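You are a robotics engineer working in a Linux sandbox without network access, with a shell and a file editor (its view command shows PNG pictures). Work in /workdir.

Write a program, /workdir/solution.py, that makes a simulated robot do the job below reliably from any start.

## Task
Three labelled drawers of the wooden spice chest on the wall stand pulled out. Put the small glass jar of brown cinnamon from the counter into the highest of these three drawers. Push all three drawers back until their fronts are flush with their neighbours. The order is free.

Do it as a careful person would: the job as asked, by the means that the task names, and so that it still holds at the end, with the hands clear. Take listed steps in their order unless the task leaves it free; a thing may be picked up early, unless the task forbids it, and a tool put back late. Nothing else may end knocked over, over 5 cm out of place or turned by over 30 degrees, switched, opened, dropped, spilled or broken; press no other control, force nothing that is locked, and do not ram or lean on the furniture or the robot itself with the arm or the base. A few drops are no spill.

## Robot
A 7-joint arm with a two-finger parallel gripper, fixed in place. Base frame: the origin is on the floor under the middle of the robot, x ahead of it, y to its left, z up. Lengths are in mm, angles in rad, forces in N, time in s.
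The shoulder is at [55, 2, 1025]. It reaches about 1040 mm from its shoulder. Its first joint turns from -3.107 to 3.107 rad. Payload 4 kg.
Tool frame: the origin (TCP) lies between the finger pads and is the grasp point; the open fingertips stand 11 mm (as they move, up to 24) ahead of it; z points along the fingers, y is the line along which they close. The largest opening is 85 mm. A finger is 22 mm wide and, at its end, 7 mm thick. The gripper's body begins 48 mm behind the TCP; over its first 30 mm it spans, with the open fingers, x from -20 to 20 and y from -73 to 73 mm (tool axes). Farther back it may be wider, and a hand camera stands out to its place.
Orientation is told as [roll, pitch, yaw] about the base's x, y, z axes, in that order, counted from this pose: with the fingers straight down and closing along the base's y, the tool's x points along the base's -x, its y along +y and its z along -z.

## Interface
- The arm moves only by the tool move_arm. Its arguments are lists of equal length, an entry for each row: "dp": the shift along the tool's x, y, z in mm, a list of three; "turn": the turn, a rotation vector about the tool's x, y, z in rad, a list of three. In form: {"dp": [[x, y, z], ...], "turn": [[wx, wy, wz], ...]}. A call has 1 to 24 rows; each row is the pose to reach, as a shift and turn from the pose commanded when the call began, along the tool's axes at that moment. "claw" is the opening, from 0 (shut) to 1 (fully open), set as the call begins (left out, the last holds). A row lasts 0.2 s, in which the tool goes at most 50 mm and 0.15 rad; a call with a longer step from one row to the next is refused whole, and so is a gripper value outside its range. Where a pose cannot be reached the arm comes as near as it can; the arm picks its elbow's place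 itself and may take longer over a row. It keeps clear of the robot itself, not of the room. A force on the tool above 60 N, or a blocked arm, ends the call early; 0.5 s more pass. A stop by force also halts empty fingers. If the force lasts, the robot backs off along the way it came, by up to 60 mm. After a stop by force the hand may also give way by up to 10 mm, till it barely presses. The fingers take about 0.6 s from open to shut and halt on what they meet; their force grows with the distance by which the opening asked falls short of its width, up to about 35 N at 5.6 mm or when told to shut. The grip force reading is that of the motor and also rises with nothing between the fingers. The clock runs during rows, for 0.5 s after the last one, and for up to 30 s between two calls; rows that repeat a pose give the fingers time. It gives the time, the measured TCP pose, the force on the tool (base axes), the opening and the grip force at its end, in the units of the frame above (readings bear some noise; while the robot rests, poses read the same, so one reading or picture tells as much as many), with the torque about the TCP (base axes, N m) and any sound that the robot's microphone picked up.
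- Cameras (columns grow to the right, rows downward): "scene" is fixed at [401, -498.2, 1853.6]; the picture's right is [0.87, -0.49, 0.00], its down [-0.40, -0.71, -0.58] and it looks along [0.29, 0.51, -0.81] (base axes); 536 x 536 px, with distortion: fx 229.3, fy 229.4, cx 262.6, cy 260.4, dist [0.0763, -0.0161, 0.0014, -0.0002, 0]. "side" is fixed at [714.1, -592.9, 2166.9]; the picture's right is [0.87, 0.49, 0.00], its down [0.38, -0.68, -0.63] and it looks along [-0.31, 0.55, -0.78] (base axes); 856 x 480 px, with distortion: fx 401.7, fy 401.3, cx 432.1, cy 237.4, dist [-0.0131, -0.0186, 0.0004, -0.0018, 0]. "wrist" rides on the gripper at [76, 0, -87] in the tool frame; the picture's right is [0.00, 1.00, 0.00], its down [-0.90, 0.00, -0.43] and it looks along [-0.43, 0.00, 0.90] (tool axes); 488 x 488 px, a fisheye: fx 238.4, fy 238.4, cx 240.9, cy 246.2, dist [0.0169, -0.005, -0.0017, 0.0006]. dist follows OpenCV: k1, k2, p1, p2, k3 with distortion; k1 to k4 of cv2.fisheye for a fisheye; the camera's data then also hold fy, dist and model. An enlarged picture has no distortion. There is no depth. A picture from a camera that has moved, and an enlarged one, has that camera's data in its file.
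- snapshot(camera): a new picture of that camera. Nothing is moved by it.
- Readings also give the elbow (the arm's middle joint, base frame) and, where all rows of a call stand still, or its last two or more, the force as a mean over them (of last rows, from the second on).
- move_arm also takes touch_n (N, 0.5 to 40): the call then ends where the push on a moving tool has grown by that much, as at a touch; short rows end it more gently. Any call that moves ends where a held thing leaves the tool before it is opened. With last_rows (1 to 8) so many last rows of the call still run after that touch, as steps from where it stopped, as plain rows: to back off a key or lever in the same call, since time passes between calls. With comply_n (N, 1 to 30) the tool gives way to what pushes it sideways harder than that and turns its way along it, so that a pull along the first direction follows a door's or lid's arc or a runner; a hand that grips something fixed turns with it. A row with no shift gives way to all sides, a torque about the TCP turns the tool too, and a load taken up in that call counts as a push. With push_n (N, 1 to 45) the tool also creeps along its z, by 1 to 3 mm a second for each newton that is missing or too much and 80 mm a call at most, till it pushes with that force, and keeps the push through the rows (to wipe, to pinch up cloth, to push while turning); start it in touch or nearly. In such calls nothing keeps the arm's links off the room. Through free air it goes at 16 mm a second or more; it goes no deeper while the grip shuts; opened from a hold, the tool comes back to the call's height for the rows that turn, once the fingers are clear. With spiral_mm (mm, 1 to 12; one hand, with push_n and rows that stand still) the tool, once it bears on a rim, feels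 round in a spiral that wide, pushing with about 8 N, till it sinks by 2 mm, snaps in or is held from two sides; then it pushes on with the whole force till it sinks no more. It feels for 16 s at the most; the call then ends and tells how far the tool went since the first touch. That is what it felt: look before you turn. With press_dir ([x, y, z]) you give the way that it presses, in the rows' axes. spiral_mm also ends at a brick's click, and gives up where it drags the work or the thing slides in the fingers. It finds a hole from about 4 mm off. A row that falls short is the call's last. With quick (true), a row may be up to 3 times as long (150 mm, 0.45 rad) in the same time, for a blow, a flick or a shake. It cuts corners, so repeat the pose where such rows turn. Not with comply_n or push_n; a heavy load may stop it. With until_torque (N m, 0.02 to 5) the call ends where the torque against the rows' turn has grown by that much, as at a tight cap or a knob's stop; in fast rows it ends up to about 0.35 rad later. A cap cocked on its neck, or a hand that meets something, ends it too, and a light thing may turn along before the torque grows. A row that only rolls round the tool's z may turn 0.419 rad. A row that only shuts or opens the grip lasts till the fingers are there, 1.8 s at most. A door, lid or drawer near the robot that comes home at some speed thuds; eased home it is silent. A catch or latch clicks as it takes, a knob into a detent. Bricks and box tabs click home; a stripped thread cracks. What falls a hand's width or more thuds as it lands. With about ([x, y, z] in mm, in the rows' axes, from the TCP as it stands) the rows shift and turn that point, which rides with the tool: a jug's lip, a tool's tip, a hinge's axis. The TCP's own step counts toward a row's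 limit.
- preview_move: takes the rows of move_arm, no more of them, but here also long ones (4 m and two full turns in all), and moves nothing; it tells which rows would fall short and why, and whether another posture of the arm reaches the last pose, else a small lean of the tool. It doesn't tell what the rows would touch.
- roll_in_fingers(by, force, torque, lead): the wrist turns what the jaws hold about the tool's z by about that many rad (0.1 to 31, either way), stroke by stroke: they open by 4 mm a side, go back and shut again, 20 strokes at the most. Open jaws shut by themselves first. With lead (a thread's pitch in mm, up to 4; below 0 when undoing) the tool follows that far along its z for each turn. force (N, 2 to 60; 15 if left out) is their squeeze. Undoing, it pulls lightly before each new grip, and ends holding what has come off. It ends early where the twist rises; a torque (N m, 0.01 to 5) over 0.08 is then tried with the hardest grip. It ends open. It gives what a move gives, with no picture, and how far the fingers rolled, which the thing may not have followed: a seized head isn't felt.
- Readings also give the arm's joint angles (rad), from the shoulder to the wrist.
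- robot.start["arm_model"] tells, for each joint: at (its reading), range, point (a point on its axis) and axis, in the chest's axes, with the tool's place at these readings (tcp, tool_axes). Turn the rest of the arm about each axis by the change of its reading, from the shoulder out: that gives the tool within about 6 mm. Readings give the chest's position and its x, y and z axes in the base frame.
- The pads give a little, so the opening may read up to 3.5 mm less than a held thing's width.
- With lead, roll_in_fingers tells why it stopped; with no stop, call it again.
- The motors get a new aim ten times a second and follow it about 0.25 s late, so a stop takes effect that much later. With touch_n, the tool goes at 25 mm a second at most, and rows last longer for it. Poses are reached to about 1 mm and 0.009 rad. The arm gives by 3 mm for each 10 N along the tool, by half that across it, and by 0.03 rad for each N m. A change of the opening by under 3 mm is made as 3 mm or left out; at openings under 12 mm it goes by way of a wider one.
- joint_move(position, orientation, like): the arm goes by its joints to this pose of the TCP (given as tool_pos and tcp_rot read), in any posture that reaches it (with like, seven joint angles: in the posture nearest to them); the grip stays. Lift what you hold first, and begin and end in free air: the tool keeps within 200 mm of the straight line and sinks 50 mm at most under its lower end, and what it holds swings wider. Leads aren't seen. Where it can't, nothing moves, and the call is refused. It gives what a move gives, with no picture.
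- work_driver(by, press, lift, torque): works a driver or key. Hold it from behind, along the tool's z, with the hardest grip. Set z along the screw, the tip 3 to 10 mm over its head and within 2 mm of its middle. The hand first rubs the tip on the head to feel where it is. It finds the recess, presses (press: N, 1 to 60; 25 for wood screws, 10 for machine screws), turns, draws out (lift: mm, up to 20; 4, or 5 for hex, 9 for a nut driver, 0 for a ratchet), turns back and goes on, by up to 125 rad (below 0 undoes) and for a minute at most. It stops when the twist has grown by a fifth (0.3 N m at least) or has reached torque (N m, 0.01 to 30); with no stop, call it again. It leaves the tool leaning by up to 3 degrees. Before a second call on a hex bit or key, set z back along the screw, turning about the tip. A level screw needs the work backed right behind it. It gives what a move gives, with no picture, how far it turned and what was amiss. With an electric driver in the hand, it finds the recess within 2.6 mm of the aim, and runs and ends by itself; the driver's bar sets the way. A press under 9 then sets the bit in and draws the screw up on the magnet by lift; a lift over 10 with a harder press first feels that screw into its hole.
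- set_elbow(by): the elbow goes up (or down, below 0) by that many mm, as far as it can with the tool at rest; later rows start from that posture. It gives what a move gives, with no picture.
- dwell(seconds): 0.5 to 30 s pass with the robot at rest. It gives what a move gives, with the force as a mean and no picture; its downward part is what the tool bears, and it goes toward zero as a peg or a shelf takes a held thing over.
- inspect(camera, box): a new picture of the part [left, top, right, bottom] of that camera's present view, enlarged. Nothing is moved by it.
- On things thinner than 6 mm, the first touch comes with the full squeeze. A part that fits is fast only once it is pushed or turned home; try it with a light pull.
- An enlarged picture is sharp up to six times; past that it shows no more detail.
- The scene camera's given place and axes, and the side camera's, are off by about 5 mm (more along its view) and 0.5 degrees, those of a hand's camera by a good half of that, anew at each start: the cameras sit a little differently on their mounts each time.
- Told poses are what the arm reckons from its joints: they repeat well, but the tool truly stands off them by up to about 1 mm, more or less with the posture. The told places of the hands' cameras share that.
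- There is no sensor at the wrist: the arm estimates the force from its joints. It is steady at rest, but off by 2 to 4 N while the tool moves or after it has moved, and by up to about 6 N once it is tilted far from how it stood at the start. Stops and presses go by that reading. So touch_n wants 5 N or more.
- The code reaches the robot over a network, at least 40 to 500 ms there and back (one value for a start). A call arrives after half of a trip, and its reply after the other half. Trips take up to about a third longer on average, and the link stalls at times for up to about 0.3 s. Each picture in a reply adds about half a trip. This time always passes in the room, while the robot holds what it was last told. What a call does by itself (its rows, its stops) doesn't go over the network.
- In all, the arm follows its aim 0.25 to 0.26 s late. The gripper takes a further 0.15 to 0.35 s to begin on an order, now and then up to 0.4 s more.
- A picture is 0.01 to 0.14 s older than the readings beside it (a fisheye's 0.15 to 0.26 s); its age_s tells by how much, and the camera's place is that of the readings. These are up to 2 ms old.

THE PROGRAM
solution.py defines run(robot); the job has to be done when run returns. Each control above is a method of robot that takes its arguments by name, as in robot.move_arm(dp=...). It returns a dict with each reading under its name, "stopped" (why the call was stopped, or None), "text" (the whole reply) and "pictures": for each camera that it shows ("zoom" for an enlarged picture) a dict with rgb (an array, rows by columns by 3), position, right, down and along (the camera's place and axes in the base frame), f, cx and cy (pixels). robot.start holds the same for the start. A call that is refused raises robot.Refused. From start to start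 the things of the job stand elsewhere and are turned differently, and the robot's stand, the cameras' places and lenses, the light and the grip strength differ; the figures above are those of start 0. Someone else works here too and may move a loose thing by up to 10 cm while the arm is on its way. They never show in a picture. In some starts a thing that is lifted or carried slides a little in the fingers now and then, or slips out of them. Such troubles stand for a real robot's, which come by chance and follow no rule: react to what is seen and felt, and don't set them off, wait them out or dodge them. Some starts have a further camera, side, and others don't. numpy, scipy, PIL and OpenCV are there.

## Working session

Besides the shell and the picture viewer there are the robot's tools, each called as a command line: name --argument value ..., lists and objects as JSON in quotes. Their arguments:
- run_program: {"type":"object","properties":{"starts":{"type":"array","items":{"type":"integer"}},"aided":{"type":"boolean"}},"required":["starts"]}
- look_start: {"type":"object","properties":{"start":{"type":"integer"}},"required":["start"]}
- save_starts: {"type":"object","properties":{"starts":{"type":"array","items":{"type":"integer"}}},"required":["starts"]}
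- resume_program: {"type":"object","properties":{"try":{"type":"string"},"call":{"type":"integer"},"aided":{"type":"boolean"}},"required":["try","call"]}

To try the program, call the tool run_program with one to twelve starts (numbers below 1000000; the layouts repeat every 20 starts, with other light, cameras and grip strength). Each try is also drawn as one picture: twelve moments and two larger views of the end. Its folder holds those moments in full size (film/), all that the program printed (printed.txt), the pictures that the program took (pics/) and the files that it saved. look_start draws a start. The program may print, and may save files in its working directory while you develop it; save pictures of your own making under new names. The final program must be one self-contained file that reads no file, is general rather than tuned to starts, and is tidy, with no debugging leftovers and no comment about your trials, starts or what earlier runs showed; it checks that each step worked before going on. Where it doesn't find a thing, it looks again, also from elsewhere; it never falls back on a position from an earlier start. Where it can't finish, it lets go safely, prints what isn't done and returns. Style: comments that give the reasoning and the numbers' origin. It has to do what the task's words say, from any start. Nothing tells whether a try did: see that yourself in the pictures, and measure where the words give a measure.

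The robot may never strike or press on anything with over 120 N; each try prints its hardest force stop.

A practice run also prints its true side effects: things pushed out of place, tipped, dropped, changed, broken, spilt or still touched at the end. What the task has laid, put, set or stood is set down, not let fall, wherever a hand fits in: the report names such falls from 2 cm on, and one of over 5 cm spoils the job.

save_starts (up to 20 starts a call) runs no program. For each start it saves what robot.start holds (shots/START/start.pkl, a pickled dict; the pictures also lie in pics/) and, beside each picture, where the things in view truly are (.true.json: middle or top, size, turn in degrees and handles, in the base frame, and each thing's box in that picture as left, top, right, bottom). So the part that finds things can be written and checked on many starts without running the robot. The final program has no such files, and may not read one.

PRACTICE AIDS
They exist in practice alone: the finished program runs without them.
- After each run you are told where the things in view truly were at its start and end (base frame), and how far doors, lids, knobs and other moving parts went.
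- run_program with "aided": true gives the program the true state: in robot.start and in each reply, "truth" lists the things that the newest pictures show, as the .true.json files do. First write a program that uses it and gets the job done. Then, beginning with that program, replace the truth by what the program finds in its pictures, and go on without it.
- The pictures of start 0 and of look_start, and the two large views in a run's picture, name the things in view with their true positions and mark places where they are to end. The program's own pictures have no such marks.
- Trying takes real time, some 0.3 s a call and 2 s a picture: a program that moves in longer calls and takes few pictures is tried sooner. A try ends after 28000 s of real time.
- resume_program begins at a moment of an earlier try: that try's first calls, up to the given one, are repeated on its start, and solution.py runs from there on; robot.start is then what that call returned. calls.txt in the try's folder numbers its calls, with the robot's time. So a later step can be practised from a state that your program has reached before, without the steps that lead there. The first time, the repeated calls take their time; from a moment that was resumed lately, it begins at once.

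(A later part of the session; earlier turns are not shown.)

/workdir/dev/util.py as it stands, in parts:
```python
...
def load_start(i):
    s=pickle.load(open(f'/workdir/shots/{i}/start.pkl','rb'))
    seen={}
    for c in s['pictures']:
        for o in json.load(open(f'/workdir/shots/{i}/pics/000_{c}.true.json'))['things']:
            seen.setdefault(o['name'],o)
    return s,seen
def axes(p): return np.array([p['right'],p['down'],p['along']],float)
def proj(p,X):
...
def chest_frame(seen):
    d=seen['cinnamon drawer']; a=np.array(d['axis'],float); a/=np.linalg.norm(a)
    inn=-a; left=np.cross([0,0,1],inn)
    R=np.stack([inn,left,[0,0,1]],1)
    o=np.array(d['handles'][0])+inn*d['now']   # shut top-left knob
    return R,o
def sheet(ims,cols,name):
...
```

```bash
cd /workdir; cat > dev/arm.py <<'EOF'
import numpy as np
from scipy.spatial.transform import Rotation as Rot

DOWN = np.diag([-1.0, 1.0, -1.0])

def tool_axes(rpy): return Rot.from_euler('xyz', rpy).as_matrix() @ DOWN
def tool_angles(R): return Rot.from_matrix(R @ DOWN).as_euler('xyz')
def aim(heading, tilt, camera_up=True):
    z = np.array([np.sin(tilt)*np.cos(heading), np.sin(tilt)*np.sin(heading), -np.cos(tilt)])
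    y = np.array([-np.sin(heading), np.cos(heading), 0.0]) * (-1 if camera_up else 1)
    return np.stack([np.cross(y, z), y, z], 1)

class Arm:
    def __init__(self, start):
        m = start['arm_model']
        self.at = np.array(m['at']); self.range = np.array(m['range'])
        self.point = np.array(m['point']) + start['chest position']
        self.axis = np.array(m['axis']); self.axis /= np.linalg.norm(self.axis, axis=1)[:, None]
        self.tcp = np.array(m['tcp']) + start['chest position']
        self.tool = Rot.from_matrix(np.array(m['tool_axes']).T).as_matrix()
        self.K = np.array([np.cross(np.eye(3), a) for a in self.axis])
    def fk(self, q):
        q = np.atleast_2d(q) - self.at
        n = len(q); R = np.tile(np.eye(3), (n, 1, 1)); t = np.zeros((n, 3)); P = []; A = []
        for i in range(7):
            P.append(R @ self.point[i] + t); A.append(R @ self.axis[i])
            K = self.K[i]
            M = np.eye(3) + np.sin(q[:, i, None, None]) * K + (1 - np.cos(q[:, i, None, None])) * (K @ K)
            R = R @ M
            t = P[-1] - R @ self.point[i]
        return np.stack(P, 1), np.stack(A, 1), R @ self.tcp + t, R @ self.tool
    def ik(self, q, pos, R, steps=12):
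        q = np.array(np.atleast_2d(q), float)
        for k in range(steps + 1):
            P, A, p, M = self.fk(q)
            e = np.concatenate([(pos - p) / 300, Rot.from_matrix(R @ M.transpose(0, 2, 1)).as_rotvec()], 1)
            if k == steps or np.abs(e).max() < 1e-4: break
            J = np.concatenate([np.cross(A, p[:, None] - P) / 300, A], 2)
            H = J.transpose(0, 2, 1) @ J + 1e-4 * np.eye(6)
            d = (J @ np.linalg.solve(H, e[..., None]))[..., 0]
            q += d / np.maximum(1, np.abs(d).max(1, keepdims=True) / 0.5)
        return q, np.abs(e).max(1) < 2e-3
EOF
cat > solution.py <<EOF
$(cat dev/arm.py)
import pickle
np.set_printoptions(precision=3,suppress=True,linewidth=170)
def run(robot):
    arm=Arm(robot.start)
    st={'r':robot.start}
    def jm(q):
        _,_,p,R=arm.fk(q)
        try:
            t0=st['r']['time']
            r=robot.joint_move(position=p[0].tolist(),orientation=tool_angles(R[0]).tolist(),like=list(map(float,q)))
            st['r']=r
            print('jm',np.array(q),'->',np.array(r['joint angles'])-q,round(r['time']-t0,2),r['stopped'],np.array(r['tool_pos'])-p[0])
            extra={k:v for k,v in r.items() if k not in robot.start and k!='truth'}; print('   ',extra)
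        except robot.Refused as e: print('refused',np.array(q),e)
    def lin(d,n):
        r=st['r'];R=tool_axes(r['tcp_rot']);p=np.array(r['tool_pos']);q=np.array(r['joint angles'])
        for k in range(1,21): q=arm.ik(q,p+np.array(d)*k/20,R)[0][0]
        r2=robot.move_arm(dp=[(R.T@np.array(d)*k/n).tolist() for k in range(1,n+1)],turn=[[0,0,0]]*n); st['r']=r2
        print('lin',d,'q0',np.array(r['joint angles']),'\n   pred',q,'\n   got ',np.array(r2['joint angles']),round(r2['time']-r['time'],2),r2['stopped'],np.array(r2['tool_pos'])-p-d, np.array(r2['elbow'])-arm.fk(q)[0][0,3],r2['contact_force'])
    q=np.array(robot.start['joint angles'])
    jm(q+[0,0,0,-.1,0,0,0.3])
    q2=np.array([-0.8,-0.2,0.0,1.6,0,1.0,-1.5]); jm((q+q2)/2); jm(q2)
    jm([-0.8,-0.2,0.0,1.6,0,1.0,0])
    lin([0,-100,0],4); lin([0,0,100],4); lin([-100,0,0],4); lin([0,0,-200],8); lin([0,0,0],8)
    jm([-0.8,-0.4,0.7,1.6,0,1.0,0])
    lin([0,0,0],8);lin([0,-100,0],4); lin([0,0,100],4); lin([-100,0,0],4); lin([0,0,-200],8)
    jm([-1.5,0.2,0.0,1.2,0,0.2,0])
    jm([-1.5,0.2,0.0,1.2,0,-0.2,0])
    jm([-1.5,-0.2,0.0,1.2,0,1.2,0])
    jm([-1.5,-0.2,0.0,1.2,0,1.2,3.0])
    jm([-1.0,0.2,0.0,1.2,0,0.2,0])
    out=[]
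    out.append(robot.snapshot(camera='scene'));out.append(robot.snapshot(camera='side'));out.append(robot.snapshot(camera='wrist'))
    pickle.dump((st['r'],out),open('z.pkl','wb'))
EOF
```

```text
(no output)
```

run_program --starts '[0]'

```text
start 0: the program ran to its end; ended at 41 s after 23 calls; force stops 0; side effects: none; picture: runs/003_start0/film.png
truly, at the start (base frame, mm): cinnamon jar middle [449.0, -414.0, 909.0], turned 128.0 degrees; cinnamon drawer middle [450.0, 485.0, 1290.0], slid to 120.0 (shut 0.0, open 125.0); sugar drawer middle [690.0, 301.0, 1182.0], slid to 80.0 (shut 0.0, open 125.0); walnut drawer middle [570.0, 393.0, 1074.0], slid to 100.0 (shut 0.0, open 125.0); walnut middle [584.0, 386.0, 1062.0], turned -43.0 degrees
truly, at the end (base frame, mm): cinnamon jar middle [449.0, -414.0, 909.0], turned 128.0 degrees; cinnamon drawer middle [450.0, 485.0, 1290.0], slid to 120.0 (shut 0.0, open 125.0); sugar drawer middle [690.0, 301.0, 1182.0], slid to 80.0 (shut 0.0, open 125.0); walnut drawer middle [570.0, 393.0, 1074.0], slid to 100.0 (shut 0.0, open 125.0)
truly, parts that move: cinnamon drawer slides from 0 (shut) to 125 (open) mm: 120 at the start, 120 to 120 on the way, 120 at the end; sugar drawer slides from 0 (shut) to 125 (open) mm: 80 at the start, 80 to 80 on the way, 80 at the end; walnut drawer slides from 0 (shut) to 125 (open) mm: 100 at the start, 100 to 100 on the way, 100 at the end
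0.482] 1.3 None [-0.4  0.3  0.4] [-0.589  0.49  -0.423] [2.0, -3.6, -3.2]
lin [0, 0, -200] q0 [-0.923 -0.042  0.405  1.131 -0.344  1.393  0.482] 
   pred [-0.901 -0.122  0.4    1.852 -0.425  0.779  0.726] 
   got  [-0.944 -0.12   0.361  1.855 -0.435  0.778  0.735] 2.2 None [ 0.8  0.4 -0.7] [1.862 1.41  0.255] [2.3, -1.4, -1.5]
lin [0, 0, 0] q0 [-0.944 -0.12   0.361  1.855 -0.435  0.778  0.735] 
   pred [-0.944 -0.119  0.361  1.854 -0.435  0.779  0.733] 
   got  [-0.944 -0.12   0.36   1.852 -0.433  0.782  0.731] 2.2 None [-0.1  0.   0.5] [-0.343  0.722  0.137] [2.5, -1.6, -1.5]
refused [-0.8 -0.4  0.7  1.6  0.   1.   0. ] it found no way there; nothing moved
lin [0, 0, 0] q0 [-0.944 -0.12   0.36   1.852 -0.433  0.782  0.731] 
   pred [-0.944 -0.12   0.359  1.853 -0.431  0.779  0.728] 
   got  [-0.944 -0.12   0.36   1.852 -0.433  0.782  0.731] 2.2 None [0. 0. 0.] [-0.108  0.369  0.185] [2.6, -1.7, -1.5]
lin [0, -100, 0] q0 [-0.944 -0.12   0.36   1.852 -0.433  0.782  0.731] 
   pred [-1.018  0.131  0.46   1.618 -0.647  0.88   0.945] 
   got  [-1.007  0.131  0.475  1.62  -0.651  0.881  0.949] 2.2 None [ 0.   0.7 -0.6] [1.175 0.011 0.378] [1.5, -1.2, -0.1]
lin [0, 0, 100] q0 [-1.007  0.131  0.475  1.62  -0.651  0.881  0.949] 
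   pred [-0.998  0.128  0.501  1.305 -0.551  1.155  0.758] 
   got  [-0.998  0.131  0.504  1.299 -0.552  1.161  0.756] 1.5 None [-0.1 -0.6  0.8] [ 0.735 -1.213  0.25 ] [1.9, -2.1, -3.3]
lin [-100, 0, 0] q0 [-0.998  0.131  0.504  1.299 -0.552  1.161  0.756] 
   pred [-1.197  0.128  0.593  1.308 -0.691  1.309  1.013] 
   got  [-1.196  0.126  0.595  1.312 -0.693  1.307  1.016] 1.4 None [-0.1  0.5 -0.8] [0.252 0.308 0.199] [0.3, -1.7, -2.1]
lin [0, 0, -200] q0 [-1.196  0.126  0.595  1.312 -0.693  1.307  1.016] 
   pred [-1.247  0.214  0.538  1.87  -0.99   0.868  1.543] 
   got  [-1.243  0.213  0.543  1.866 -0.988  0.871  1.539] 2.9 None [-0.2 -1.   1.5] [ 0.279 -0.505 -0.495] [2.1, -1.1, -1.1]
jm [-1.5  0.2  0.   1.2  0.   0.2  0. ] -> [ 0.044 -0.003  0.063 -0.001 -0.091  0.008  0.079] 5.9 None [-0.419  0.445 -0.173]
    {}
jm [-1.5  0.2  0.   1.2  0.  -0.2  0. ] -> [ 0.025 -0.003  0.033  0.003  0.042 -0.001 -0.049] 1.9 None [1.556 0.665 0.045]
    {}
refused [-1.5 -0.2  0.   1.2  0.   1.2  0. ] it found no way there; nothing moved
refused [-1.5 -0.2  0.   1.2  0.   1.2  3. ] it found no way there; nothing moved
jm [-1.   0.2  0.   1.2  0.   0.2  0. ] -> [-0.018  0.001 -0.026  0.001  0.051 -0.003 -0.04 ] 2.4 None [-0.124 -0.323 -0.373]
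    {}
```

save_starts --starts '[20,21,22,23,24,25,26,27,28,29,30,31,32,33,34,35,36,37,38,39]'

```text
shots/20: start.pkl, pics/000_scene.true.json, pics/000_wrist.true.json, pics/000_side.true.json
shots/21: start.pkl, pics/000_scene.true.json, pics/000_wrist.true.json, pics/000_side.true.json
shots/22: start.pkl, pics/000_scene.true.json, pics/000_wrist.true.json, pics/000_side.true.json
shots/23: start.pkl, pics/000_scene.true.json, pics/000_wrist.true.json, pics/000_side.true.json
shots/24: start.pkl, pics/000_scene.true.json, pics/000_wrist.true.json, pics/000_side.true.json
shots/25: start.pkl, pics/000_scene.true.json, pics/000_wrist.true.json, pics/000_side.true.json
shots/26: start.pkl, pics/000_scene.true.json, pics/000_wrist.true.json, pics/000_side.true.json
shots/27: start.pkl, pics/000_scene.true.json, pics/000_wrist.true.json, pics/000_side.true.json
shots/28: start.pkl, pics/000_scene.true.json, pics/000_wrist.true.json, pics/000_side.true.json
shots/29: start.pkl, pics/000_scene.true.json, pics/000_wrist.true.json, pics/000_side.true.json
shots/30: start.pkl, pics/000_scene.true.json, pics/000_wrist.true.json, pics/000_side.true.json
shots/31: start.pkl, pics/000_scene.true.json, pics/000_wrist.true.json, pics/000_side.true.json
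shots/32: start.pkl, pics/000_scene.true.json, pics/000_wrist.true.json, pics/000_side.true.json
shots/33: start.pkl, pics/000_scene.true.json, pics/000_wrist.true.json, pics/000_side.true.json
shots/34: start.pkl, pics/000_scene.true.json, pics/000_wrist.true.json, pics/000_side.true.json
shots/35: start.pkl, pics/000_scene.true.json, pics/000_wrist.true.json, pics/000_side.true.json
shots/36: start.pkl, pics/000_scene.true.json, pics/000_wrist.true.json, pics/000_side.true.json
shots/37: start.pkl, pics/000_scene.true.json, pics/000_wrist.true.json, pics/000_side.true.json
shots/38: start.pkl, pics/000_scene.true.json, pics/000_wrist.true.json, pics/000_side.true.json
shots/39: start.pkl, pics/000_scene.true.json, pics/000_wrist.true.json, pics/000_side.true.json
```

```bash
cd /workdir; head -24 runs/003_start0/printed.txt; cd dev; python3 -c "
from util import *
for i in range(20):
    a=load_start(i)[0];b=load_start(i+20)[0]
    print(i,a['pictures']['scene']['position'].round(),b['pictures']['scene']['position'].round(),a['pictures']['scene']['along'].round(2),b['pictures']['scene']['along'].round(2),b['pictures']['scene']['f'],b['pictures']['side']['position'].round(),np.round(b['tool_pos']))
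"
```

```text
jm [-1.997 -0.527 -1.21   1.469 -0.499  1.749 -2.1  ] -> [-0.001 -0.005  0.004  0.001 -0.004  0.002  0.002] 1.8 None [ 0.186  0.059 -0.373]
    {}
jm [-1.399 -0.364 -0.605  1.585 -0.249  1.375 -1.95 ] -> [ 0.024  0.008  0.01  -0.002  0.013 -0.    -0.013] 2.4 None [ 0.004  0.148 -0.553]
    {}
jm [-0.8 -0.2  0.   1.6  0.   1.  -1.5] -> [ 0.004  0.001  0.    -0.003  0.007  0.002 -0.003] 2.3 None [ 0.063 -0.34   0.282]
    {}
jm [-0.8 -0.2  0.   1.6  0.   1.   0. ] -> [ 0.048 -0.002  0.035  0.     0.016 -0.002 -0.01 ] 5.1 None [ 0.251 -0.009  0.255]
    {}
lin [0, -100, 0] q0 [-0.752 -0.202  0.035  1.6    0.016  0.998 -0.01 ] 
   pred [-0.801 -0.02   0.224  1.447 -0.178  0.992  0.271] 
   got  [-0.791 -0.021  0.237  1.447 -0.18   0.993  0.272] 1.5 None [-1.1 -0.4 -0.5] [-0.284 -0.472  0.481] [1.4, -1.3, -0.2]
lin [0, 0, 100] q0 [-0.791 -0.021  0.237  1.447 -0.18   0.993  0.272] 
   pred [-0.804  0.059  0.261  1.033 -0.196  1.331  0.235] 
   got  [-0.794  0.059  0.269  1.031 -0.194  1.332  0.234] 1.6 None [ 0.5  0.1 -0.2] [ 0.756 -0.305  0.143] [3.5, -1.4, -1.2]
lin [-100, 0, 0] q0 [-0.794  0.059  0.269  1.031 -0.194  1.332  0.234] 
   pred [-0.929 -0.041  0.398  1.131 -0.339  1.392  0.48 ] 
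   got  [-0.923 -0.042  0.405  1.131 -0.344  1.393  0.482] 1.3 None [-0.4  0.3  0.4] [-0.589  0.49  -0.423] [2.0, -3.6, -3.2]
lin [0, 0, -200] q0 [-0.923 -0.042  0.405  1.131 -0.344  1.393  0.482] 
   pred [-0.901 -0.122  0.4    1.852 -0.425  0.779  0.726] 
   got  [-0.944 -0.12   0.361  1.855 -0.435  0.778  0.735] 2.2 None [ 0.8  0.4 -0.7] [1.862 1.41  0.255] [2.3, -1.4, -1.5]
lin [0, 0, 0] q0 [-0.944 -0.12   0.361  1.855 -0.435  0.778  0.735] 
   pred [-0.944 -0.119  0.361  1.854 -0.435  0.779  0.733] 
   got  [-0.944 -0.12   0.36   1.852 -0.433  0.782  0.731] 2.2 None [-0.1  0.   0.5] [-0.343  0.722  0.137] [2.5, -1.6, -1.5]
refused [-0.8 -0.4  0.7  1.6  0.   1.   0. ] it found no way there; nothing moved
0 [ 401. -498. 1854.] [ 401. -498. 1854.] [ 0.29  0.51 -0.81] [ 0.15  0.56 -0.82] 206.1 [ 959. -470. 2104.] [ 374.   -4. 1129.]
1 [ 399. -498. 1854.] [ 220.  498. 1694.] [-0.23  0.51 -0.83] [ 0.11 -0.5  -0.86] 220.3 [ 235.   34. 2336.] [ 324. -174. 1130.]
2 [ 400. -498. 1854.] [ 399. -498. 1854.] [ 0.14  0.59 -0.79] [-0.2   0.6  -0.78] 212.1 [ 597. -669. 2158.] [ 490.  -91. 1129.]
3 [  51.  648. 1694.] [  51.  647. 1695.] [ 0.21 -0.64 -0.74] [ 0.32 -0.89 -0.31] 196.0 [ 401. -306. 2336.] [ 397. -287. 1130.]
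4 [ 221.  648. 1854.] [ 220.  648. 1854.] [ 0.26 -0.62 -0.74] [ 0.13 -0.72 -0.68] 252.3 [ -89.  496. 2105.] [ 372.  -39. 1129.]
5 [ 220.  648. 1853.] [ 220.  647. 1695.] [ 0.06 -0.46 -0.88] [ 0.13 -0.91 -0.4 ] 218.9 [ 184.  216. 2218.] [ 406. -275. 1130.]
6 [ 401. -498. 1854.] [ 401. -498. 1854.] [ 0.28  0.49 -0.82] [ 0.32  0.5  -0.8 ] 237.2 [-579.  467. 2202.] [ 373.  -11. 1129.]
7 [  52.  500. 1694.] [  52.  649. 1694.] [ 0.56 -0.13 -0.82] [ 0.6  -0.39 -0.69] 250.7 [ 166.  -42. 2232.] [ 372.   30. 1129.]
8 [  50. -499. 1853.] [  51. -499. 1693.] [ 0.14  0.39 -0.91] [ 0.39  0.31 -0.87] 186.5 [ -34. -128. 2302.] [ 402.  270. 1130.]
9 [  52.  647. 1695.] [  51. -499. 1853.] [ 0.54 -0.75 -0.38] [ 0.34  0.26 -0.9 ] 191.2 [ -83.  481. 2131.] [ 373.  -31. 1129.]
10 [  52. -649. 1854.] [  51. -648. 1854.] [ 0.47  0.29 -0.84] [ 0.24  0.55 -0.8 ] 218.7 [ 175.  463. 2130.] [ 371.  -47. 1130.]
11 [  52. -499. 1854.] [  51. -498. 1854.] [ 0.5   0.2  -0.85] [ 0.25  0.46 -0.85] 214.6 [ -38. -766. 2213.] [ 373.  -14. 1129.]
12 [ 399. -498. 1854.] [ 401. -498. 1854.] [-0.22  0.55 -0.81] [ 0.24  0.58 -0.78] 232.5 [1117. -205. 2120.] [ 370.   39. 1129.]
13 [ 404. -493. 1684.] [ 222.  648. 1695.] [ 0.24  0.46 -0.85] [ 0.57 -0.65 -0.5 ] 246.8 [ 336.  136. 2217.] [ 492.  -81. 1129.]
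14 [  52. -499. 1853.] [  51. -648. 1854.] [ 0.44  0.17 -0.88] [ 0.25  0.51 -0.82] 212.3 [  -3.  415. 2255.] [ 3.740e+02 -1.000e+00  1.129e+03]
15 [  51. -498. 1853.] [ 220. -498. 1693.] [ 0.31  0.43 -0.85] [ 0.13  0.46 -0.88] 179.9 [ -83.  382. 2160.] [ 372.  -44. 1129.]
16 [  52. -649. 1853.] [  51. -499. 1853.] [ 0.45  0.26 -0.86] [ 0.2  0.4 -0.9] 182.5 [ 208.  124. 2314.] [ 394.  280. 1129.]
17 [  52. -649. 1854.] [ 221. -649. 1853.] [ 0.51  0.19 -0.84] [ 0.39  0.29 -0.87] 186.2 [   6.   65. 2304.] [ 489.   87. 1129.]
18 [  52. -649. 1694.] [  51. -498. 1694.] [ 0.46  0.41 -0.79] [ 0.3   0.47 -0.83] 185.7 [ -11. -307. 2288.] [ 384.  291. 1130.]
19 [ 222.  497. 1695.] [ 401.  647. 1695.] [ 0.41 -0.85 -0.34] [ 0.29 -0.89 -0.34] 231.1 [ -50. -816. 2212.] [ 373.  -25. 1130.]
```

```bash
cd /workdir/dev; python3 -c "
from util import *
r,o=pickle.load(open('../runs/003_start0/z.pkl','rb'))
ims=[o[0]['pictures']['scene']['rgb'],o[1]['pictures']['side']['rgb'][:,150:686],o[2]['pictures']['wrist']['rgb']]
for i in (1,8,3):
    ims.append(load_start(i)[0]['pictures']['scene']['rgb'])
ims=[i.copy() for i in ims]
for i in ims[3:]:
    for k in range(0,536,50):
        cv2.line(i,(k,0),(k,6),(0,255,0));cv2.line(i,(0,k),(6,k),(0,255,0))
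sheet(ims,3,'a.png')
"
```

```text
(no output)
```

View /workdir/dev/a.png

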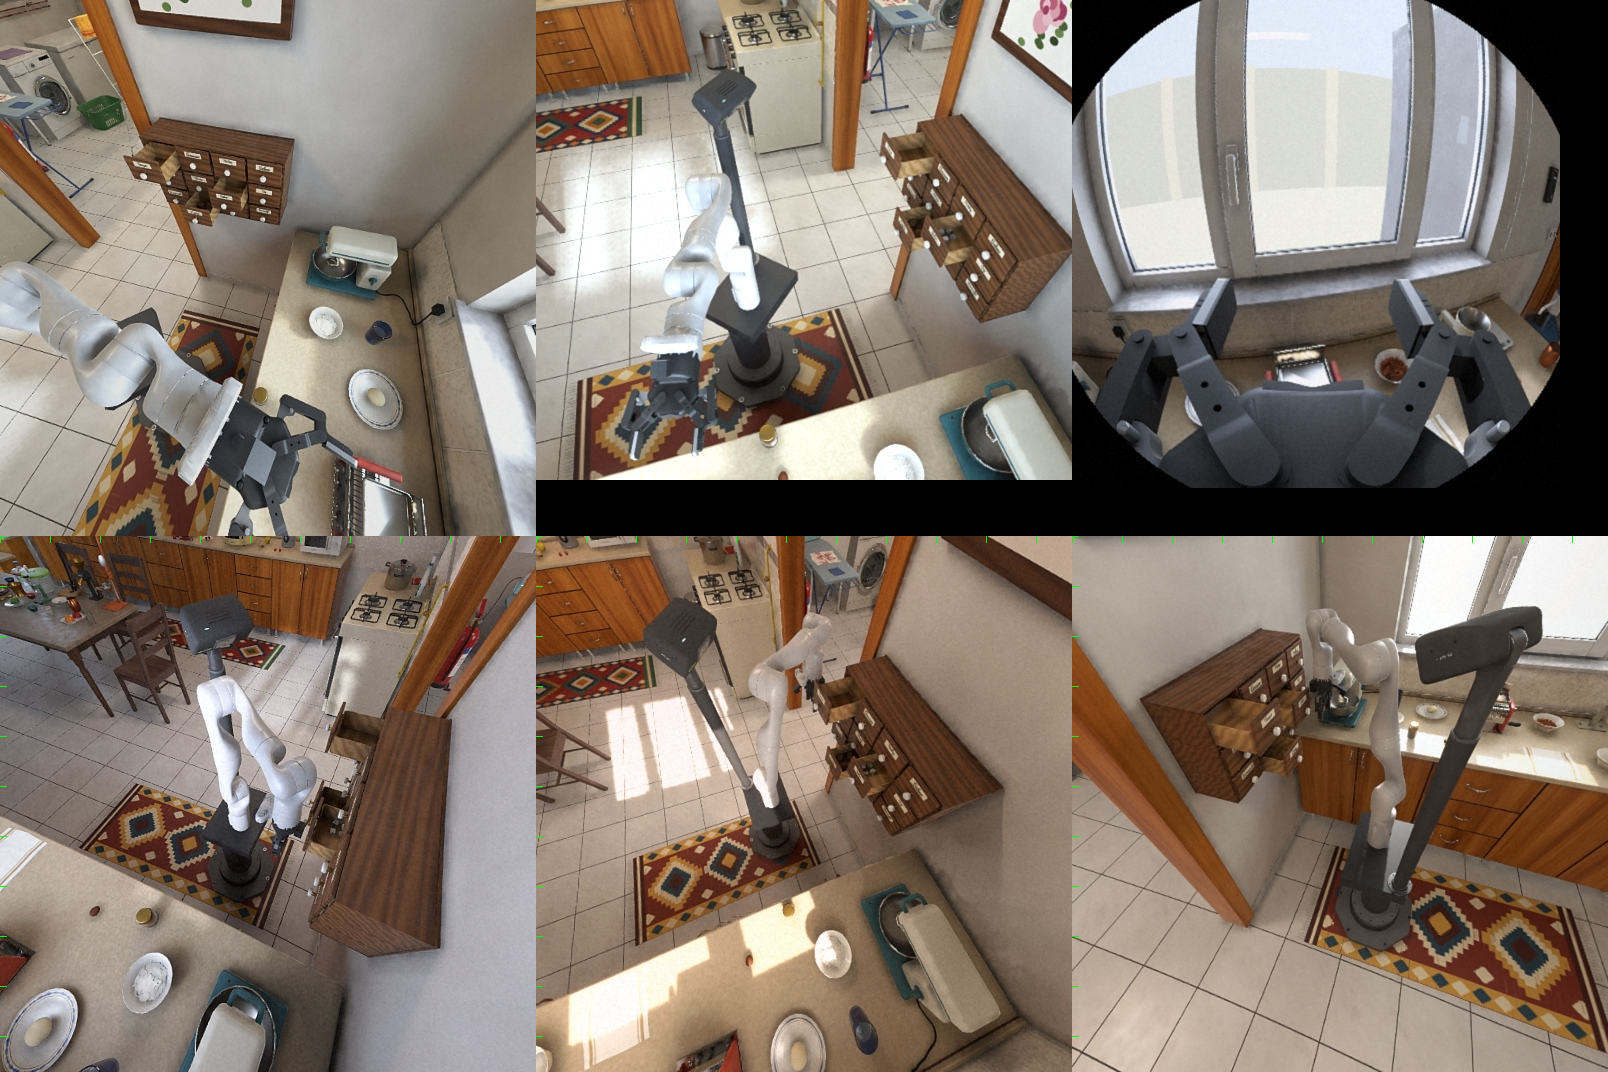

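```bash
cd /workdir/dev; cat > m2.py <<'EOF'
from util import *
from scipy.optimize import least_squares
P={i:load_start(i)[0]['pictures']['scene'] for i in (1,8,3)}
P[0]=load_start(0)[0]['pictures']['side']
def tri(obs):
    r=least_squares(lambda X:np.concatenate([proj(P[i],X)-u for i,u in obs.items()]),[0,100,1300]); return r.x.round(),r.fun.round(1)
print('head',tri({1:(217,623-536),8:(681-536,637-536),3:(1478-1072,642-536),0:(724-536+150,97)}))
print('foot',tri({8:(753-536,793-536),3:(1401-1072,886-536),0:(746-536+150,258)}))
print('mid',tri({8:(718-536,728-536),3:(1461-1072,738-536)}))
print('neck',tri({8:(684-536,668-536),3:(1505-1072,657-536),0:(719-536+150,122),1:(215,650-536)}))
for i in (0,4,5,12,15,19,7,9):
    s=load_start(i)[0]
EOF
python3 m2.py; python3 -c "
from util import *
for i in range(20):
    s,seen=load_start(i); R,o=chest_frame(seen)
    print(i,'jar in chest',(R.T@(seen['cinnamon jar']['centre']-o)).round(),'robot',(R.T@(np.array([60,0,1025])-o)).round(), {k:(R.T@(v['centre']-o)).round().tolist() for k,v in seen.items() if k in('flour bowl','chestnut','mixer bowl')})
"
```

```text
head (array([ -19.,  150., 1548.]), array([-0.7, -3.1,  2.3, -2.7, -1.6,  2.7, -6. ,  0.5]))
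foot (array([-62., 156., 718.]), array([-5.9, -5.1,  0.4, -0.9,  1.2,  5.1]))
mid (array([ -62.,   60., 1329.]), array([-7.7,  1.6, -5.3, -0.5]))
neck (array([ -53.,  115., 1506.]), array([ -3.1,  -4.6, -18.1,   9.9, -15.4,  -8.6, -13.6,  -9.1]))
0 jar in chest [-677. -635. -387.] robot [-660.  -67. -271.] {}
1 jar in chest [-466. -693. -387.] robot [-392. -175. -271.] {}
2 jar in chest [-613. -820. -387.] robot [-660. -268. -271.] {'flour bowl': [-352.0, -823.0, -402.0], 'chestnut': [-662.0, -745.0, -419.0], 'mixer bowl': [-62.0, -820.0, -360.0]}
3 jar in chest [-481. -738. -387.] robot [-442. -125. -271.] {}
4 jar in chest [-520. -885. -387.] robot [-492. -175. -271.] {}
5 jar in chest [-299. -654. -387.] robot [-442. -125. -271.] {}
6 jar in chest [-574. -769. -387.] robot [-660.  -67. -271.] {}
7 jar in chest [-328. -646. -387.] robot [-710. -117. -271.] {}
8 jar in chest [-465. -641. -387.] robot [-392.  -75. -271.] {}
9 jar in chest [-598. -855. -387.] robot [-592. -175. -271.] {}
10 jar in chest [-535. -737. -387.] robot [-642. -125. -271.] {}
11 jar in chest [-726. -644. -387.] robot [-692. -175. -271.] {}
12 jar in chest [-597. -789. -387.] robot [-660. -168. -271.] {}
13 jar in chest [-290. -640. -387.] robot [-692.  -75. -271.] {}
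14 jar in chest [-645. -837. -387.] robot [-642. -225. -271.] {}
15 jar in chest [-611. -688. -387.] robot [-642. -125. -271.] {}
16 jar in chest [-535. -775. -387.] robot [-492.  -75. -271.] {}
17 jar in chest [-634. -673. -387.] robot [-642.  -25. -271.] {}
18 jar in chest [-370. -696. -387.] robot [-492.  -75. -271.] {}
19 jar in chest [-602. -775. -387.] robot [-592. -175. -271.] {}
```

```bash
cd /workdir/dev; cat > m3.py <<'EOF'
from util import *
ims=[]
for i in (1,8,3,5,9,4,12,15,7,19,21,33):
    s=load_start(i)[0]; p=s['pictures']['scene']; im=p['rgb'].copy()
    L=np.linspace([-62,156,890],[-53,150,1550],10)
    for u in proj(p,L): cv2.circle(im,tuple(int(v) for v in u),2,(0,255,0),-1)
    for u in proj(p,np.array([[0,0,897],[60,0,897],[60,0,1025]])): cv2.circle(im,tuple(int(v) for v in u),2,(255,0,255),-1)
    cv2.putText(im,str(i),(5,25),0,0.8,(0,255,255),2)
    ims.append(cv2.resize(im,(400,400),interpolation=cv2.INTER_AREA))
sheet(ims,4,'a.png')
EOF
python3 m3.py
```

```text
(no output)
```

View /workdir/dev/a.png

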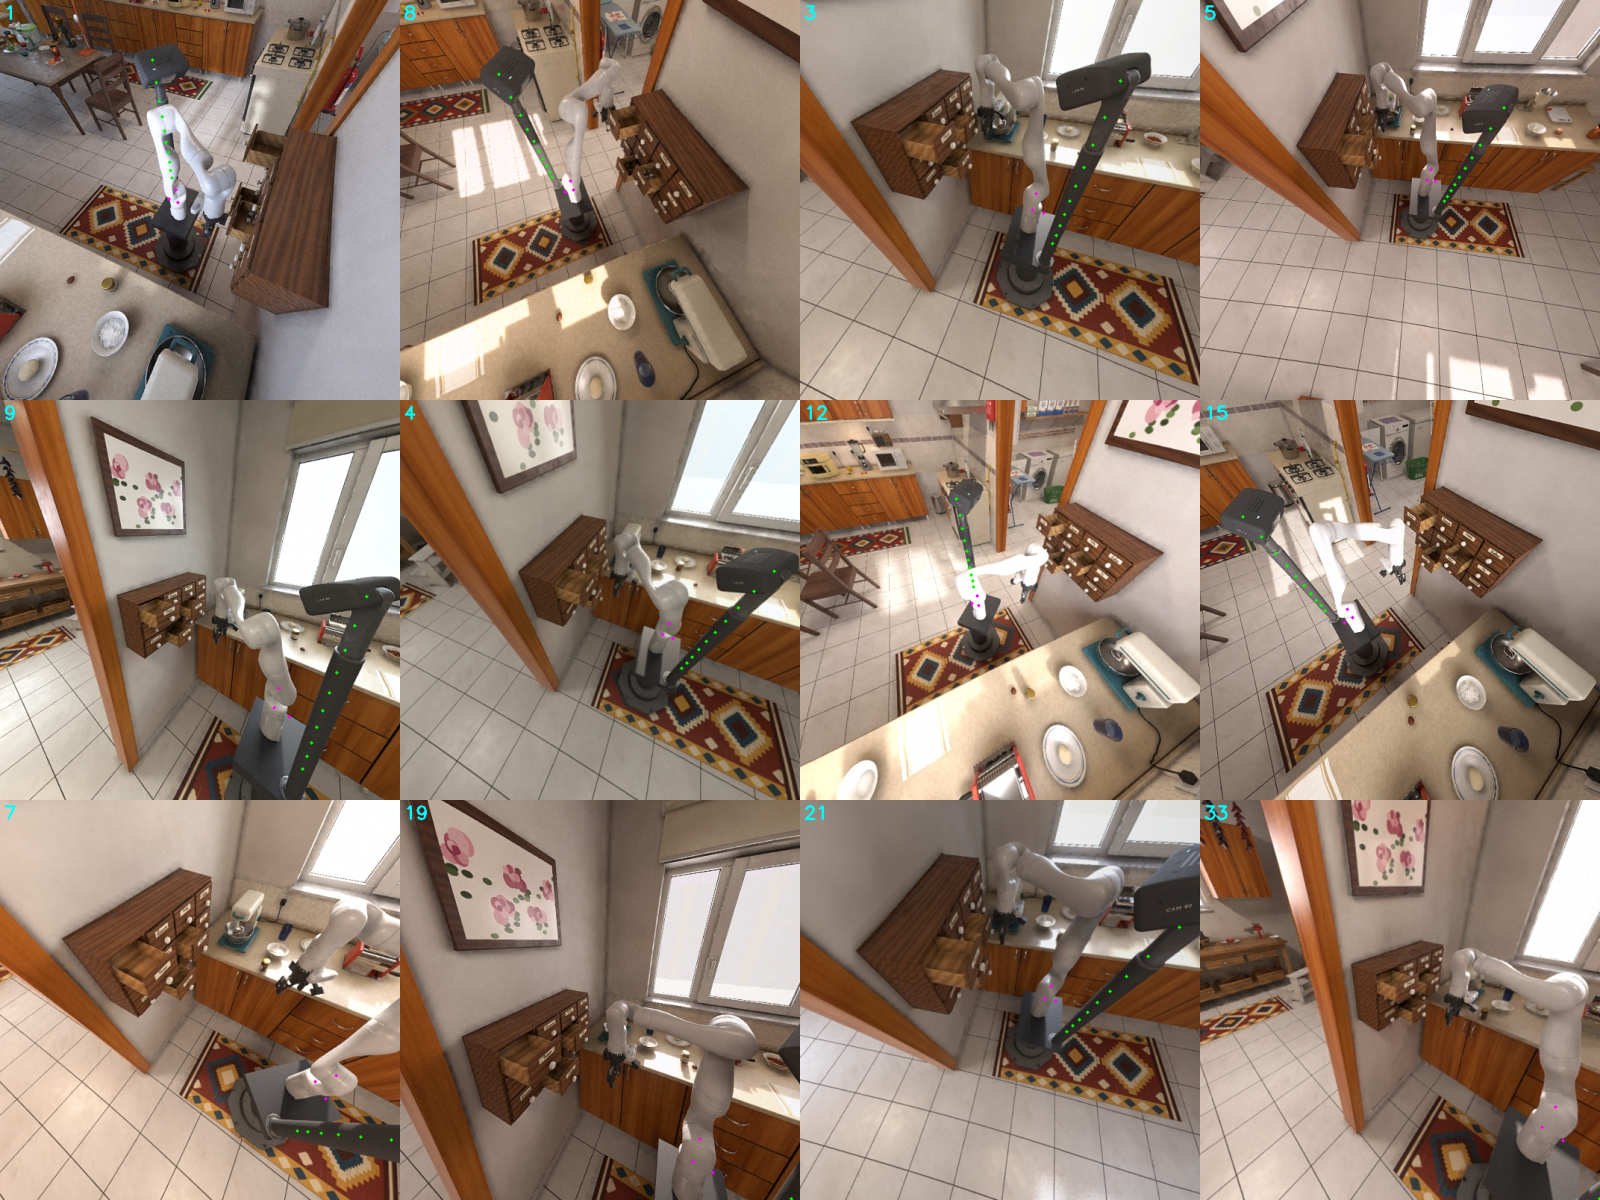

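```bash
cd /workdir/dev; cat > m4.py <<'EOF'
from util import *
xs=np.arange(-200,200,8);ys=np.arange(-150,320,8);zs=np.arange(700,1700,8)
G=np.stack(np.meshgrid(xs,ys,zs,indexing='ij'),-1).reshape(-1,3).astype(float)
n=np.zeros(len(G));d=np.zeros(len(G))
for i in range(40):
    s=load_start(i)[0]
    for c in ('scene','side'):
        p=s['pictures'][c]; im=cv2.GaussianBlur(p['rgb'],(0,0),0.8).astype(float)
        mx=im.max(2);mn=im.min(2); dark=(mx<np.percentile(mx,75)*0.62)&((mx-mn)<0.22*mx+3)
        u=np.rint(proj(p,G)).astype(int); cc=(G-p['position'])@axes(p).T
        ok=(u[:,0]>=0)&(u[:,1]>=0)&(u[:,0]<im.shape[1])&(u[:,1]<im.shape[0])&(cc[:,2]>0.45*np.linalg.norm(cc,axis=1))
        n[ok]+=1; d[ok]+=dark[u[ok,1],u[ok,0]]
f=(d/np.maximum(n,15)).reshape(len(xs),len(ys),len(zs))
for k in range(0,len(zs),2):
    m=f[:,:,k]>0.55
    if m.any() and (zs[k]>1430 or zs[k]<900 or k%10==0):
        a,b=np.nonzero(m); print(zs[k],'x',xs[a.min()],xs[a.max()],'y',ys[b.min()],ys[b.max()],round(f[:,:,k].max(),2))
EOF
python3 m4.py
```

```text
700 x -96 168 y -142 226 0.9
716 x -88 168 y -142 218 0.89
732 x -80 160 y -142 210 0.9
748 x -80 160 y -150 210 0.91
764 x -72 160 y -150 202 0.9
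780 x -72 160 y -150 194 0.89
796 x -72 160 y -150 178 0.89
812 x -64 160 y -150 162 0.86
828 x -64 160 y -150 154 0.83
844 x -56 160 y -150 186 0.83
860 x -56 152 y -150 130 0.83
876 x -48 152 y -150 170 0.81
892 x -40 144 y -150 162 0.79
940 x -64 144 y -150 178 0.64
1020 x -72 112 y -150 186 0.65
1100 x -72 -32 y 138 194 0.68
1180 x -72 -32 y 146 194 0.73
1260 x -72 -32 y 146 202 0.78
1340 x -72 -32 y 146 202 0.85
1420 x -72 -32 y 130 202 0.84
1436 x -96 -24 y 106 210 0.8
1452 x -88 -8 y 98 242 0.8
1468 x -96 -8 y 90 274 0.82
1484 x -96 8 y 74 282 0.82
1500 x -96 32 y 74 298 0.84
1516 x -88 48 y 66 290 0.91
1532 x -96 56 y 58 274 0.92
1548 x -96 56 y 58 274 0.98
1564 x -88 56 y 66 258 0.96
1580 x -80 48 y 74 234 0.94
1596 x -56 32 y 82 210 0.87
1612 x -32 16 y 90 186 0.69/workdir/dev/m4.py:10: RuntimeWarning: invalid value encountered in cast
  u=np.rint(proj(p,G)).astype(int); cc=(G-p['position'])@axes(p).T
```

```bash
cd /workdir; cat > dev/p_motion.py <<'EOF'
import numpy as np
import cv2
from scipy.optimize import least_squares
from scipy.spatial.transform import Rotation as Rot

UP = np.array([0.0, 0.0, 1.0])
DEG = np.pi / 180


class Trouble(Exception):
    """A step could not be done; the text says what is left."""


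def unit(v):
    return v / np.linalg.norm(v, axis=-1, keepdims=True)


def level(heading):
    return np.array([np.cos(heading), np.sin(heading), 0.0])


def turn_z(angle):
    return Rot.from_rotvec(UP * angle).as_matrix()


FINGERS_DOWN = np.diag([-1.0, 1.0, -1.0])


def aim(heading, tilt):
    """Tool axes: fingers `tilt` off straight down toward `heading`, closing level, camera on top."""
    z = level(heading) * np.sin(tilt) - UP * np.cos(tilt)
    y = level(heading - np.pi / 2)
    return np.stack([np.cross(y, z), y, z], 1)


def between(a, b, step_mm, step_rad):
    """Poses along the straight way from pose a (left out) to pose b."""
    turn = Rot.from_matrix(a[1].T @ b[1]).as_rotvec()
    n = int(max(np.linalg.norm(b[0] - a[0]) / step_mm, np.linalg.norm(turn) / step_rad)) + 1
    return [(a[0] + (b[0] - a[0]) * k / n, a[1] @ Rot.from_rotvec(turn * k / n).as_matrix())
            for k in range(1, n + 1)]


def box_distance(points, boxes):
    """Signed distance from each point to the nearest of the boxes [low corner, high corner]."""
    best = np.full(points.shape[:-1], np.inf)
    x, y, z = np.moveaxis(points, -1, 0).astype(np.float32, order='C')
    for low, high in np.asarray(boxes, np.float32):
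        d = [np.maximum(low[k] - v, v - high[k]) for k, v in enumerate((x, y, z))]
        outside = np.sqrt(sum(np.maximum(v, 0) ** 2 for v in d))
        best = np.minimum(best, outside + np.minimum(np.maximum(np.maximum(d[0], d[1]), d[2]), 0))
    return best


class Arm:
    """Kinematics from robot.start["arm_model"]; every method works on many postures at once."""

    def __init__(self, start):
        model = start['arm_model']
        self.at = np.array(model['at'])
        self.range = np.array(model['range'])
        self.point = np.array(model['point']) + start['chest position']
        self.axis = unit(np.array(model['axis']))
        self.tcp = np.array(model['tcp']) + start['chest position']
        self.tool = Rot.from_matrix(np.array(model['tool_axes']).T).as_matrix()
        self.shoulder = np.array([*self.point[0, :2], self.point[1, 2]])
        self.upper, self.fore, self.hand = (
            np.linalg.norm(a - b) for a, b in
            [self.point[[1, 3]], self.point[[3, 5]], (self.point[5], self.tcp)])

    def forward(self, q):
        """Joint points, joint axes, TCP and tool axes."""
        q = np.atleast_2d(q) - self.at
        R, shift = np.tile(np.eye(3), (len(q), 1, 1)), np.zeros((len(q), 3))
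        points, axes = [], []
        for point, axis, angle in zip(self.point, self.axis, q.T[:, :, None, None]):
            points.append(R @ point + shift)
            axes.append(R @ axis)
            K = np.cross(np.eye(3), axis)
            R = R @ (np.eye(3) + np.sin(angle) * K + (1 - np.cos(angle)) * (K @ K))
            shift = points[-1] - R @ point
        return np.stack(points, 1), np.stack(axes, 1), R @ self.tcp + shift, R @ self.tool

    def follow(self, q, pos, R):
        """The least change of the joints that reaches a pose, which is how move_arm behaves."""
        q = np.array(q, float)
        for _ in range(6):
            points, axes, tcp, tool = self.forward(q)
            miss = np.c_[(pos - tcp) / self.hand,
                         Rot.from_matrix(R @ tool.transpose(0, 2, 1)).as_rotvec()]
            reached = np.abs(miss).max(1) < 1e-3
            if reached.all():
                break
            J = np.concatenate([np.cross(axes, tcp[:, None] - points) / self.hand, axes], 2)
            step = (J @ np.linalg.solve(J.transpose(0, 2, 1) @ J + 1e-4 * np.eye(6),
                                        miss[..., None]))[..., 0]
            q += step / np.maximum(1, np.abs(step).max(1, keepdims=True) / 0.4)
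        return q, reached

    def postures(self, pos, R):
        """First guesses for a pose: the elbow all round its circle, shoulder and wrist both ways."""
        to_wrist = pos - R[:, 2] * self.hand - self.shoulder
        span = np.linalg.norm(to_wrist)
        along = (self.upper ** 2 - self.fore ** 2 + span ** 2) / (2 * span)
        if abs(along) >= self.upper:
            return np.zeros((0, 7))
        n = to_wrist / span
        side = unit(np.cross(UP, n) + 1e-6)
        swing = np.linspace(-np.pi, np.pi, 24, endpoint=False)[:, None]
        upper = along * n + np.sqrt(self.upper ** 2 - along ** 2) * (
            np.cos(swing) * np.cross(n, side) + np.sin(swing) * side)
        found = []
        for flip in (1, -1):
            q1 = np.arctan2(flip * upper[:, 1], flip * upper[:, 0])
            q2 = flip * np.arccos(upper[:, 2] / self.upper)
            turned = Rot.from_euler('ZY', np.c_[q1, q2])
            fore = unit(turned.inv().apply(to_wrist - upper))
            q3, q4 = -np.arctan2(fore[:, 1], fore[:, 0]), np.arccos(fore[:, 2])
            turned = turned * Rot.from_euler('ZY', np.c_[-q3, q4])
            M = turned.inv().as_matrix() @ R @ np.diag([-1.0, -1.0, 1.0])
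            for bend in (1, -1):
                q5 = -np.arctan2(bend * M[:, 1, 2], bend * M[:, 0, 2])
                q6 = bend * np.arccos(np.clip(M[:, 2, 2], -1, 1))
                q7 = -np.arctan2(bend * M[:, 2, 1], -bend * M[:, 2, 0])
                found.append(np.c_[q1, q2, q3, q4, q5, q6, q7])
        q = np.concatenate(found)
        return q[self.slack(q) > 0.05]

    def slack(self, q):
        """How far the nearest joint is from its end."""
        return np.minimum(q - self.range[:, 0], self.range[:, 1] - q).min(-1)

    def balls(self, q, hand):
        """Centres and radii of balls that cover the links and, after them, the hand."""
        points, _, tcp, tool = self.forward(q)
        centres = [points[:, a] * (1 - t) + points[:, b] * t for a, b, t, _ in LINK_BALLS]
        in_hand = tcp[:, None] + hand[:, :3] @ tool.transpose(0, 2, 1)
        return (np.concatenate([np.stack(centres, 1), in_hand], 1),
                np.r_[[ball[3] for ball in LINK_BALLS], hand[:, 3]])


LINK_BALLS = ([(1, 3, t, 50) for t in np.linspace(0.35, 1, 7)]
              + [(3, 5, t, 48) for t in np.linspace(0.14, 1, 7)]
              + [(5, 6, t, 44) for t in (0.25, 0.5, 0.75, 1)])
BODY_BALLS = [(0, 0, -105, 42), (0, 0, -72, 30), (76, 0, -95, 32), (45, 0, -115, 25),
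              (48, 25, -165, 30), (48, -25, -165, 30)]


def hand_balls(opening):
    half = opening / 2
    fingers = [(0, s * y, z, r) for s in (1, -1) for y, z, r in
               [(half + 3, 8, 14), (half + 6, -12, 16), (half / 2 + 25, -40, 22), (half / 2 + 28, -70, 24)]]
    return np.array(BODY_BALLS + fingers, float)


OWN_BOXES = [[(-80, 140, 700), (-25, 198, 1520)], [(-95, 60, 1495), (56, 270, 1610)],
             [(-80, -150, 0), (160, 200, 900)]]
EOF
cat > solution.py <<EOF
$(cat dev/p_motion.py)
import pickle
np.set_printoptions(precision=3,suppress=True,linewidth=170)
def run(robot):
    arm=Arm(robot.start); out=[]
    def jm(q):
        _,_,p,R=arm.forward(q)
        return robot.joint_move(position=p[0].tolist(),orientation=Rot.from_matrix(R[0]@FINGERS_DOWN).as_euler('xyz').tolist(),like=list(map(float,q)))
    def go(p,R,near):
        q=arm.postures(np.array(p,float),R); q,ok=arm.follow(q,np.array(p,float),R); q=q[ok]
        c,r=arm.balls(q,hand_balls(85)); cl=(box_distance(c,OWN_BOXES)-r).min(1)
        k=np.argmin(np.abs(q-near).sum(1)+100*(cl<15)); print(q[k],cl[k]); return jm(q[k])
    def shot(r,cams,half=75):
        for cam in cams:
            p=robot.start['pictures'][cam]
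            R=Rot.from_euler('xyz',r['tcp_rot']).as_matrix()@FINGERS_DOWN
            c=np.array([p['right'],p['down'],p['along']])@(np.array(r['tool_pos'])-R[:,2]*100-p['position'])
            u=p['f']*c[0]/c[2]+p['cx'];v=p['f']*c[1]/c[2]+p['cy'];h=p['f']*170/c[2]
            z=robot.inspect(camera=cam,box=[int(max(0,u-h)),int(max(0,v-h)),int(u+h),int(v+h)])
            out.append((r['tool_pos'],R,z['pictures']['zoom']))
    q=np.array(robot.start['joint angles'])
    q2=np.array([-0.8,-0.2,0.0,1.6,0,1.0,-1.5]); jm((q+q2)/2); jm(q2)
    cam=robot.start['pictures']['scene']['position']
    P=np.array([560,-200,1250.]); view=unit(P-cam)
    z=unit(np.cross(view,UP)); z=z*np.sign(z[0])
    for y in (view,np.cross(view,z)):
        R=np.stack([np.cross(y,z),y,z],1)
        if R[2,0]<0: R=R@np.diag([-1.,-1,1])
        r=go(P+z*100,R,np.array([-0.5,0.2,0,1.5,0,0.3,0]))
        for claw in (1,0.58,0):
            r=robot.move_arm(dp=[[0,0,0]],turn=[[0,0,0]],claw=claw); print(r['grip_width'],r['finger_force'])
            shot(r,['scene'])
            out.append((r['tool_pos'],R,robot.snapshot(camera='wrist')['pictures']['wrist']))
    pickle.dump(out,open('z.pkl','wb'))
EOF
```

```text
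(no output)
```

run_program --starts '[0]'

```text
start 0: the program ran to its end; ended at 28 s after 22 calls; force stops 0; side effects: none; picture: runs/005_start0/film.png
truly, at the start (base frame, mm): cinnamon jar middle [449.0, -414.0, 909.0], turned 128.0 degrees; cinnamon drawer middle [450.0, 485.0, 1290.0], slid to 120.0 (shut 0.0, open 125.0); sugar drawer middle [690.0, 301.0, 1182.0], slid to 80.0 (shut 0.0, open 125.0); walnut drawer middle [570.0, 393.0, 1074.0], slid to 100.0 (shut 0.0, open 125.0); walnut middle [584.0, 386.0, 1062.0], turned -43.0 degrees
truly, at the end (base frame, mm): cinnamon jar middle [449.0, -414.0, 909.0], turned 128.0 degrees; cinnamon drawer middle [450.0, 485.0, 1290.0], slid to 120.0 (shut 0.0, open 125.0); sugar drawer middle [690.0, 301.0, 1182.0], slid to 80.0 (shut 0.0, open 125.0); walnut drawer middle [570.0, 393.0, 1074.0], slid to 100.0 (shut 0.0, open 125.0); flour bowl middle [812.0, -317.0, 894.0], turned 135.0 degrees
truly, parts that move: cinnamon drawer slides from 0 (shut) to 125 (open) mm: 120 at the start, 120 to 120 on the way, 120 at the end; sugar drawer slides from 0 (shut) to 125 (open) mm: 80 at the start, 80 to 80 on the way, 80 at the end; walnut drawer slides from 0 (shut) to 125 (open) mm: 100 at the start, 100 to 100 on the way, 100 at the end
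[-0.316  0.19   0.     2.023 -0.285 -0.662  1.288] 81.4339599609375
85.3 0.1
49.1 0.1
0.0 28.6
[-0.316  0.189  0.     2.023 -0.286 -0.662 -0.283] 81.41622924804688
85.3 0.0
49.1 0.1
0.0 18.3
```

```bash
cd /workdir/dev; cat > m5.py <<'EOF'
from util import *
import p_motion as M
o=pickle.load(open('../runs/005_start0/z.pkl','rb'))
ims=[]
for k,w in ((2,49),(4,0),(8,49),(10,0)):
    pos,R,p=o[k]
    # resample on the tool's xz or yz plane, 2.2 px per mm
    a,b=np.meshgrid(np.arange(-240,40,1/2.5),np.arange(120,-90,-1/2.5))
    ax=0 if k<6 else 1
    X=np.array(pos)+a[...,None]*R[:,2]+b[...,None]*R[:,ax]
    u=proj(p,X).astype(np.float32); im=cv2.remap(p['rgb'],u[...,0],u[...,1],cv2.INTER_CUBIC)
    im=(255*(im/255.)**0.6).astype(np.uint8)
    f=lambda z,x:(int((z+240)*2.5),int((120-x)*2.5))
    for z in range(-240,41,20):
        for x in range(-80,121,20): cv2.circle(im,f(z,x),2 if z*x==0 else 1,(255,0,0),-1)
    for h in M.hand_balls(w): cv2.circle(im,f(h[2],h[ax]),int(h[3]*2.5),(0,255,0),1)
    ims.append(im)
sheet(ims,2,'a.png')
sheet([o[k][2]['rgb'] for k in (7,9,11)],3,'b.png')
EOF
python3 m5.py
```

```text
(no output)
```

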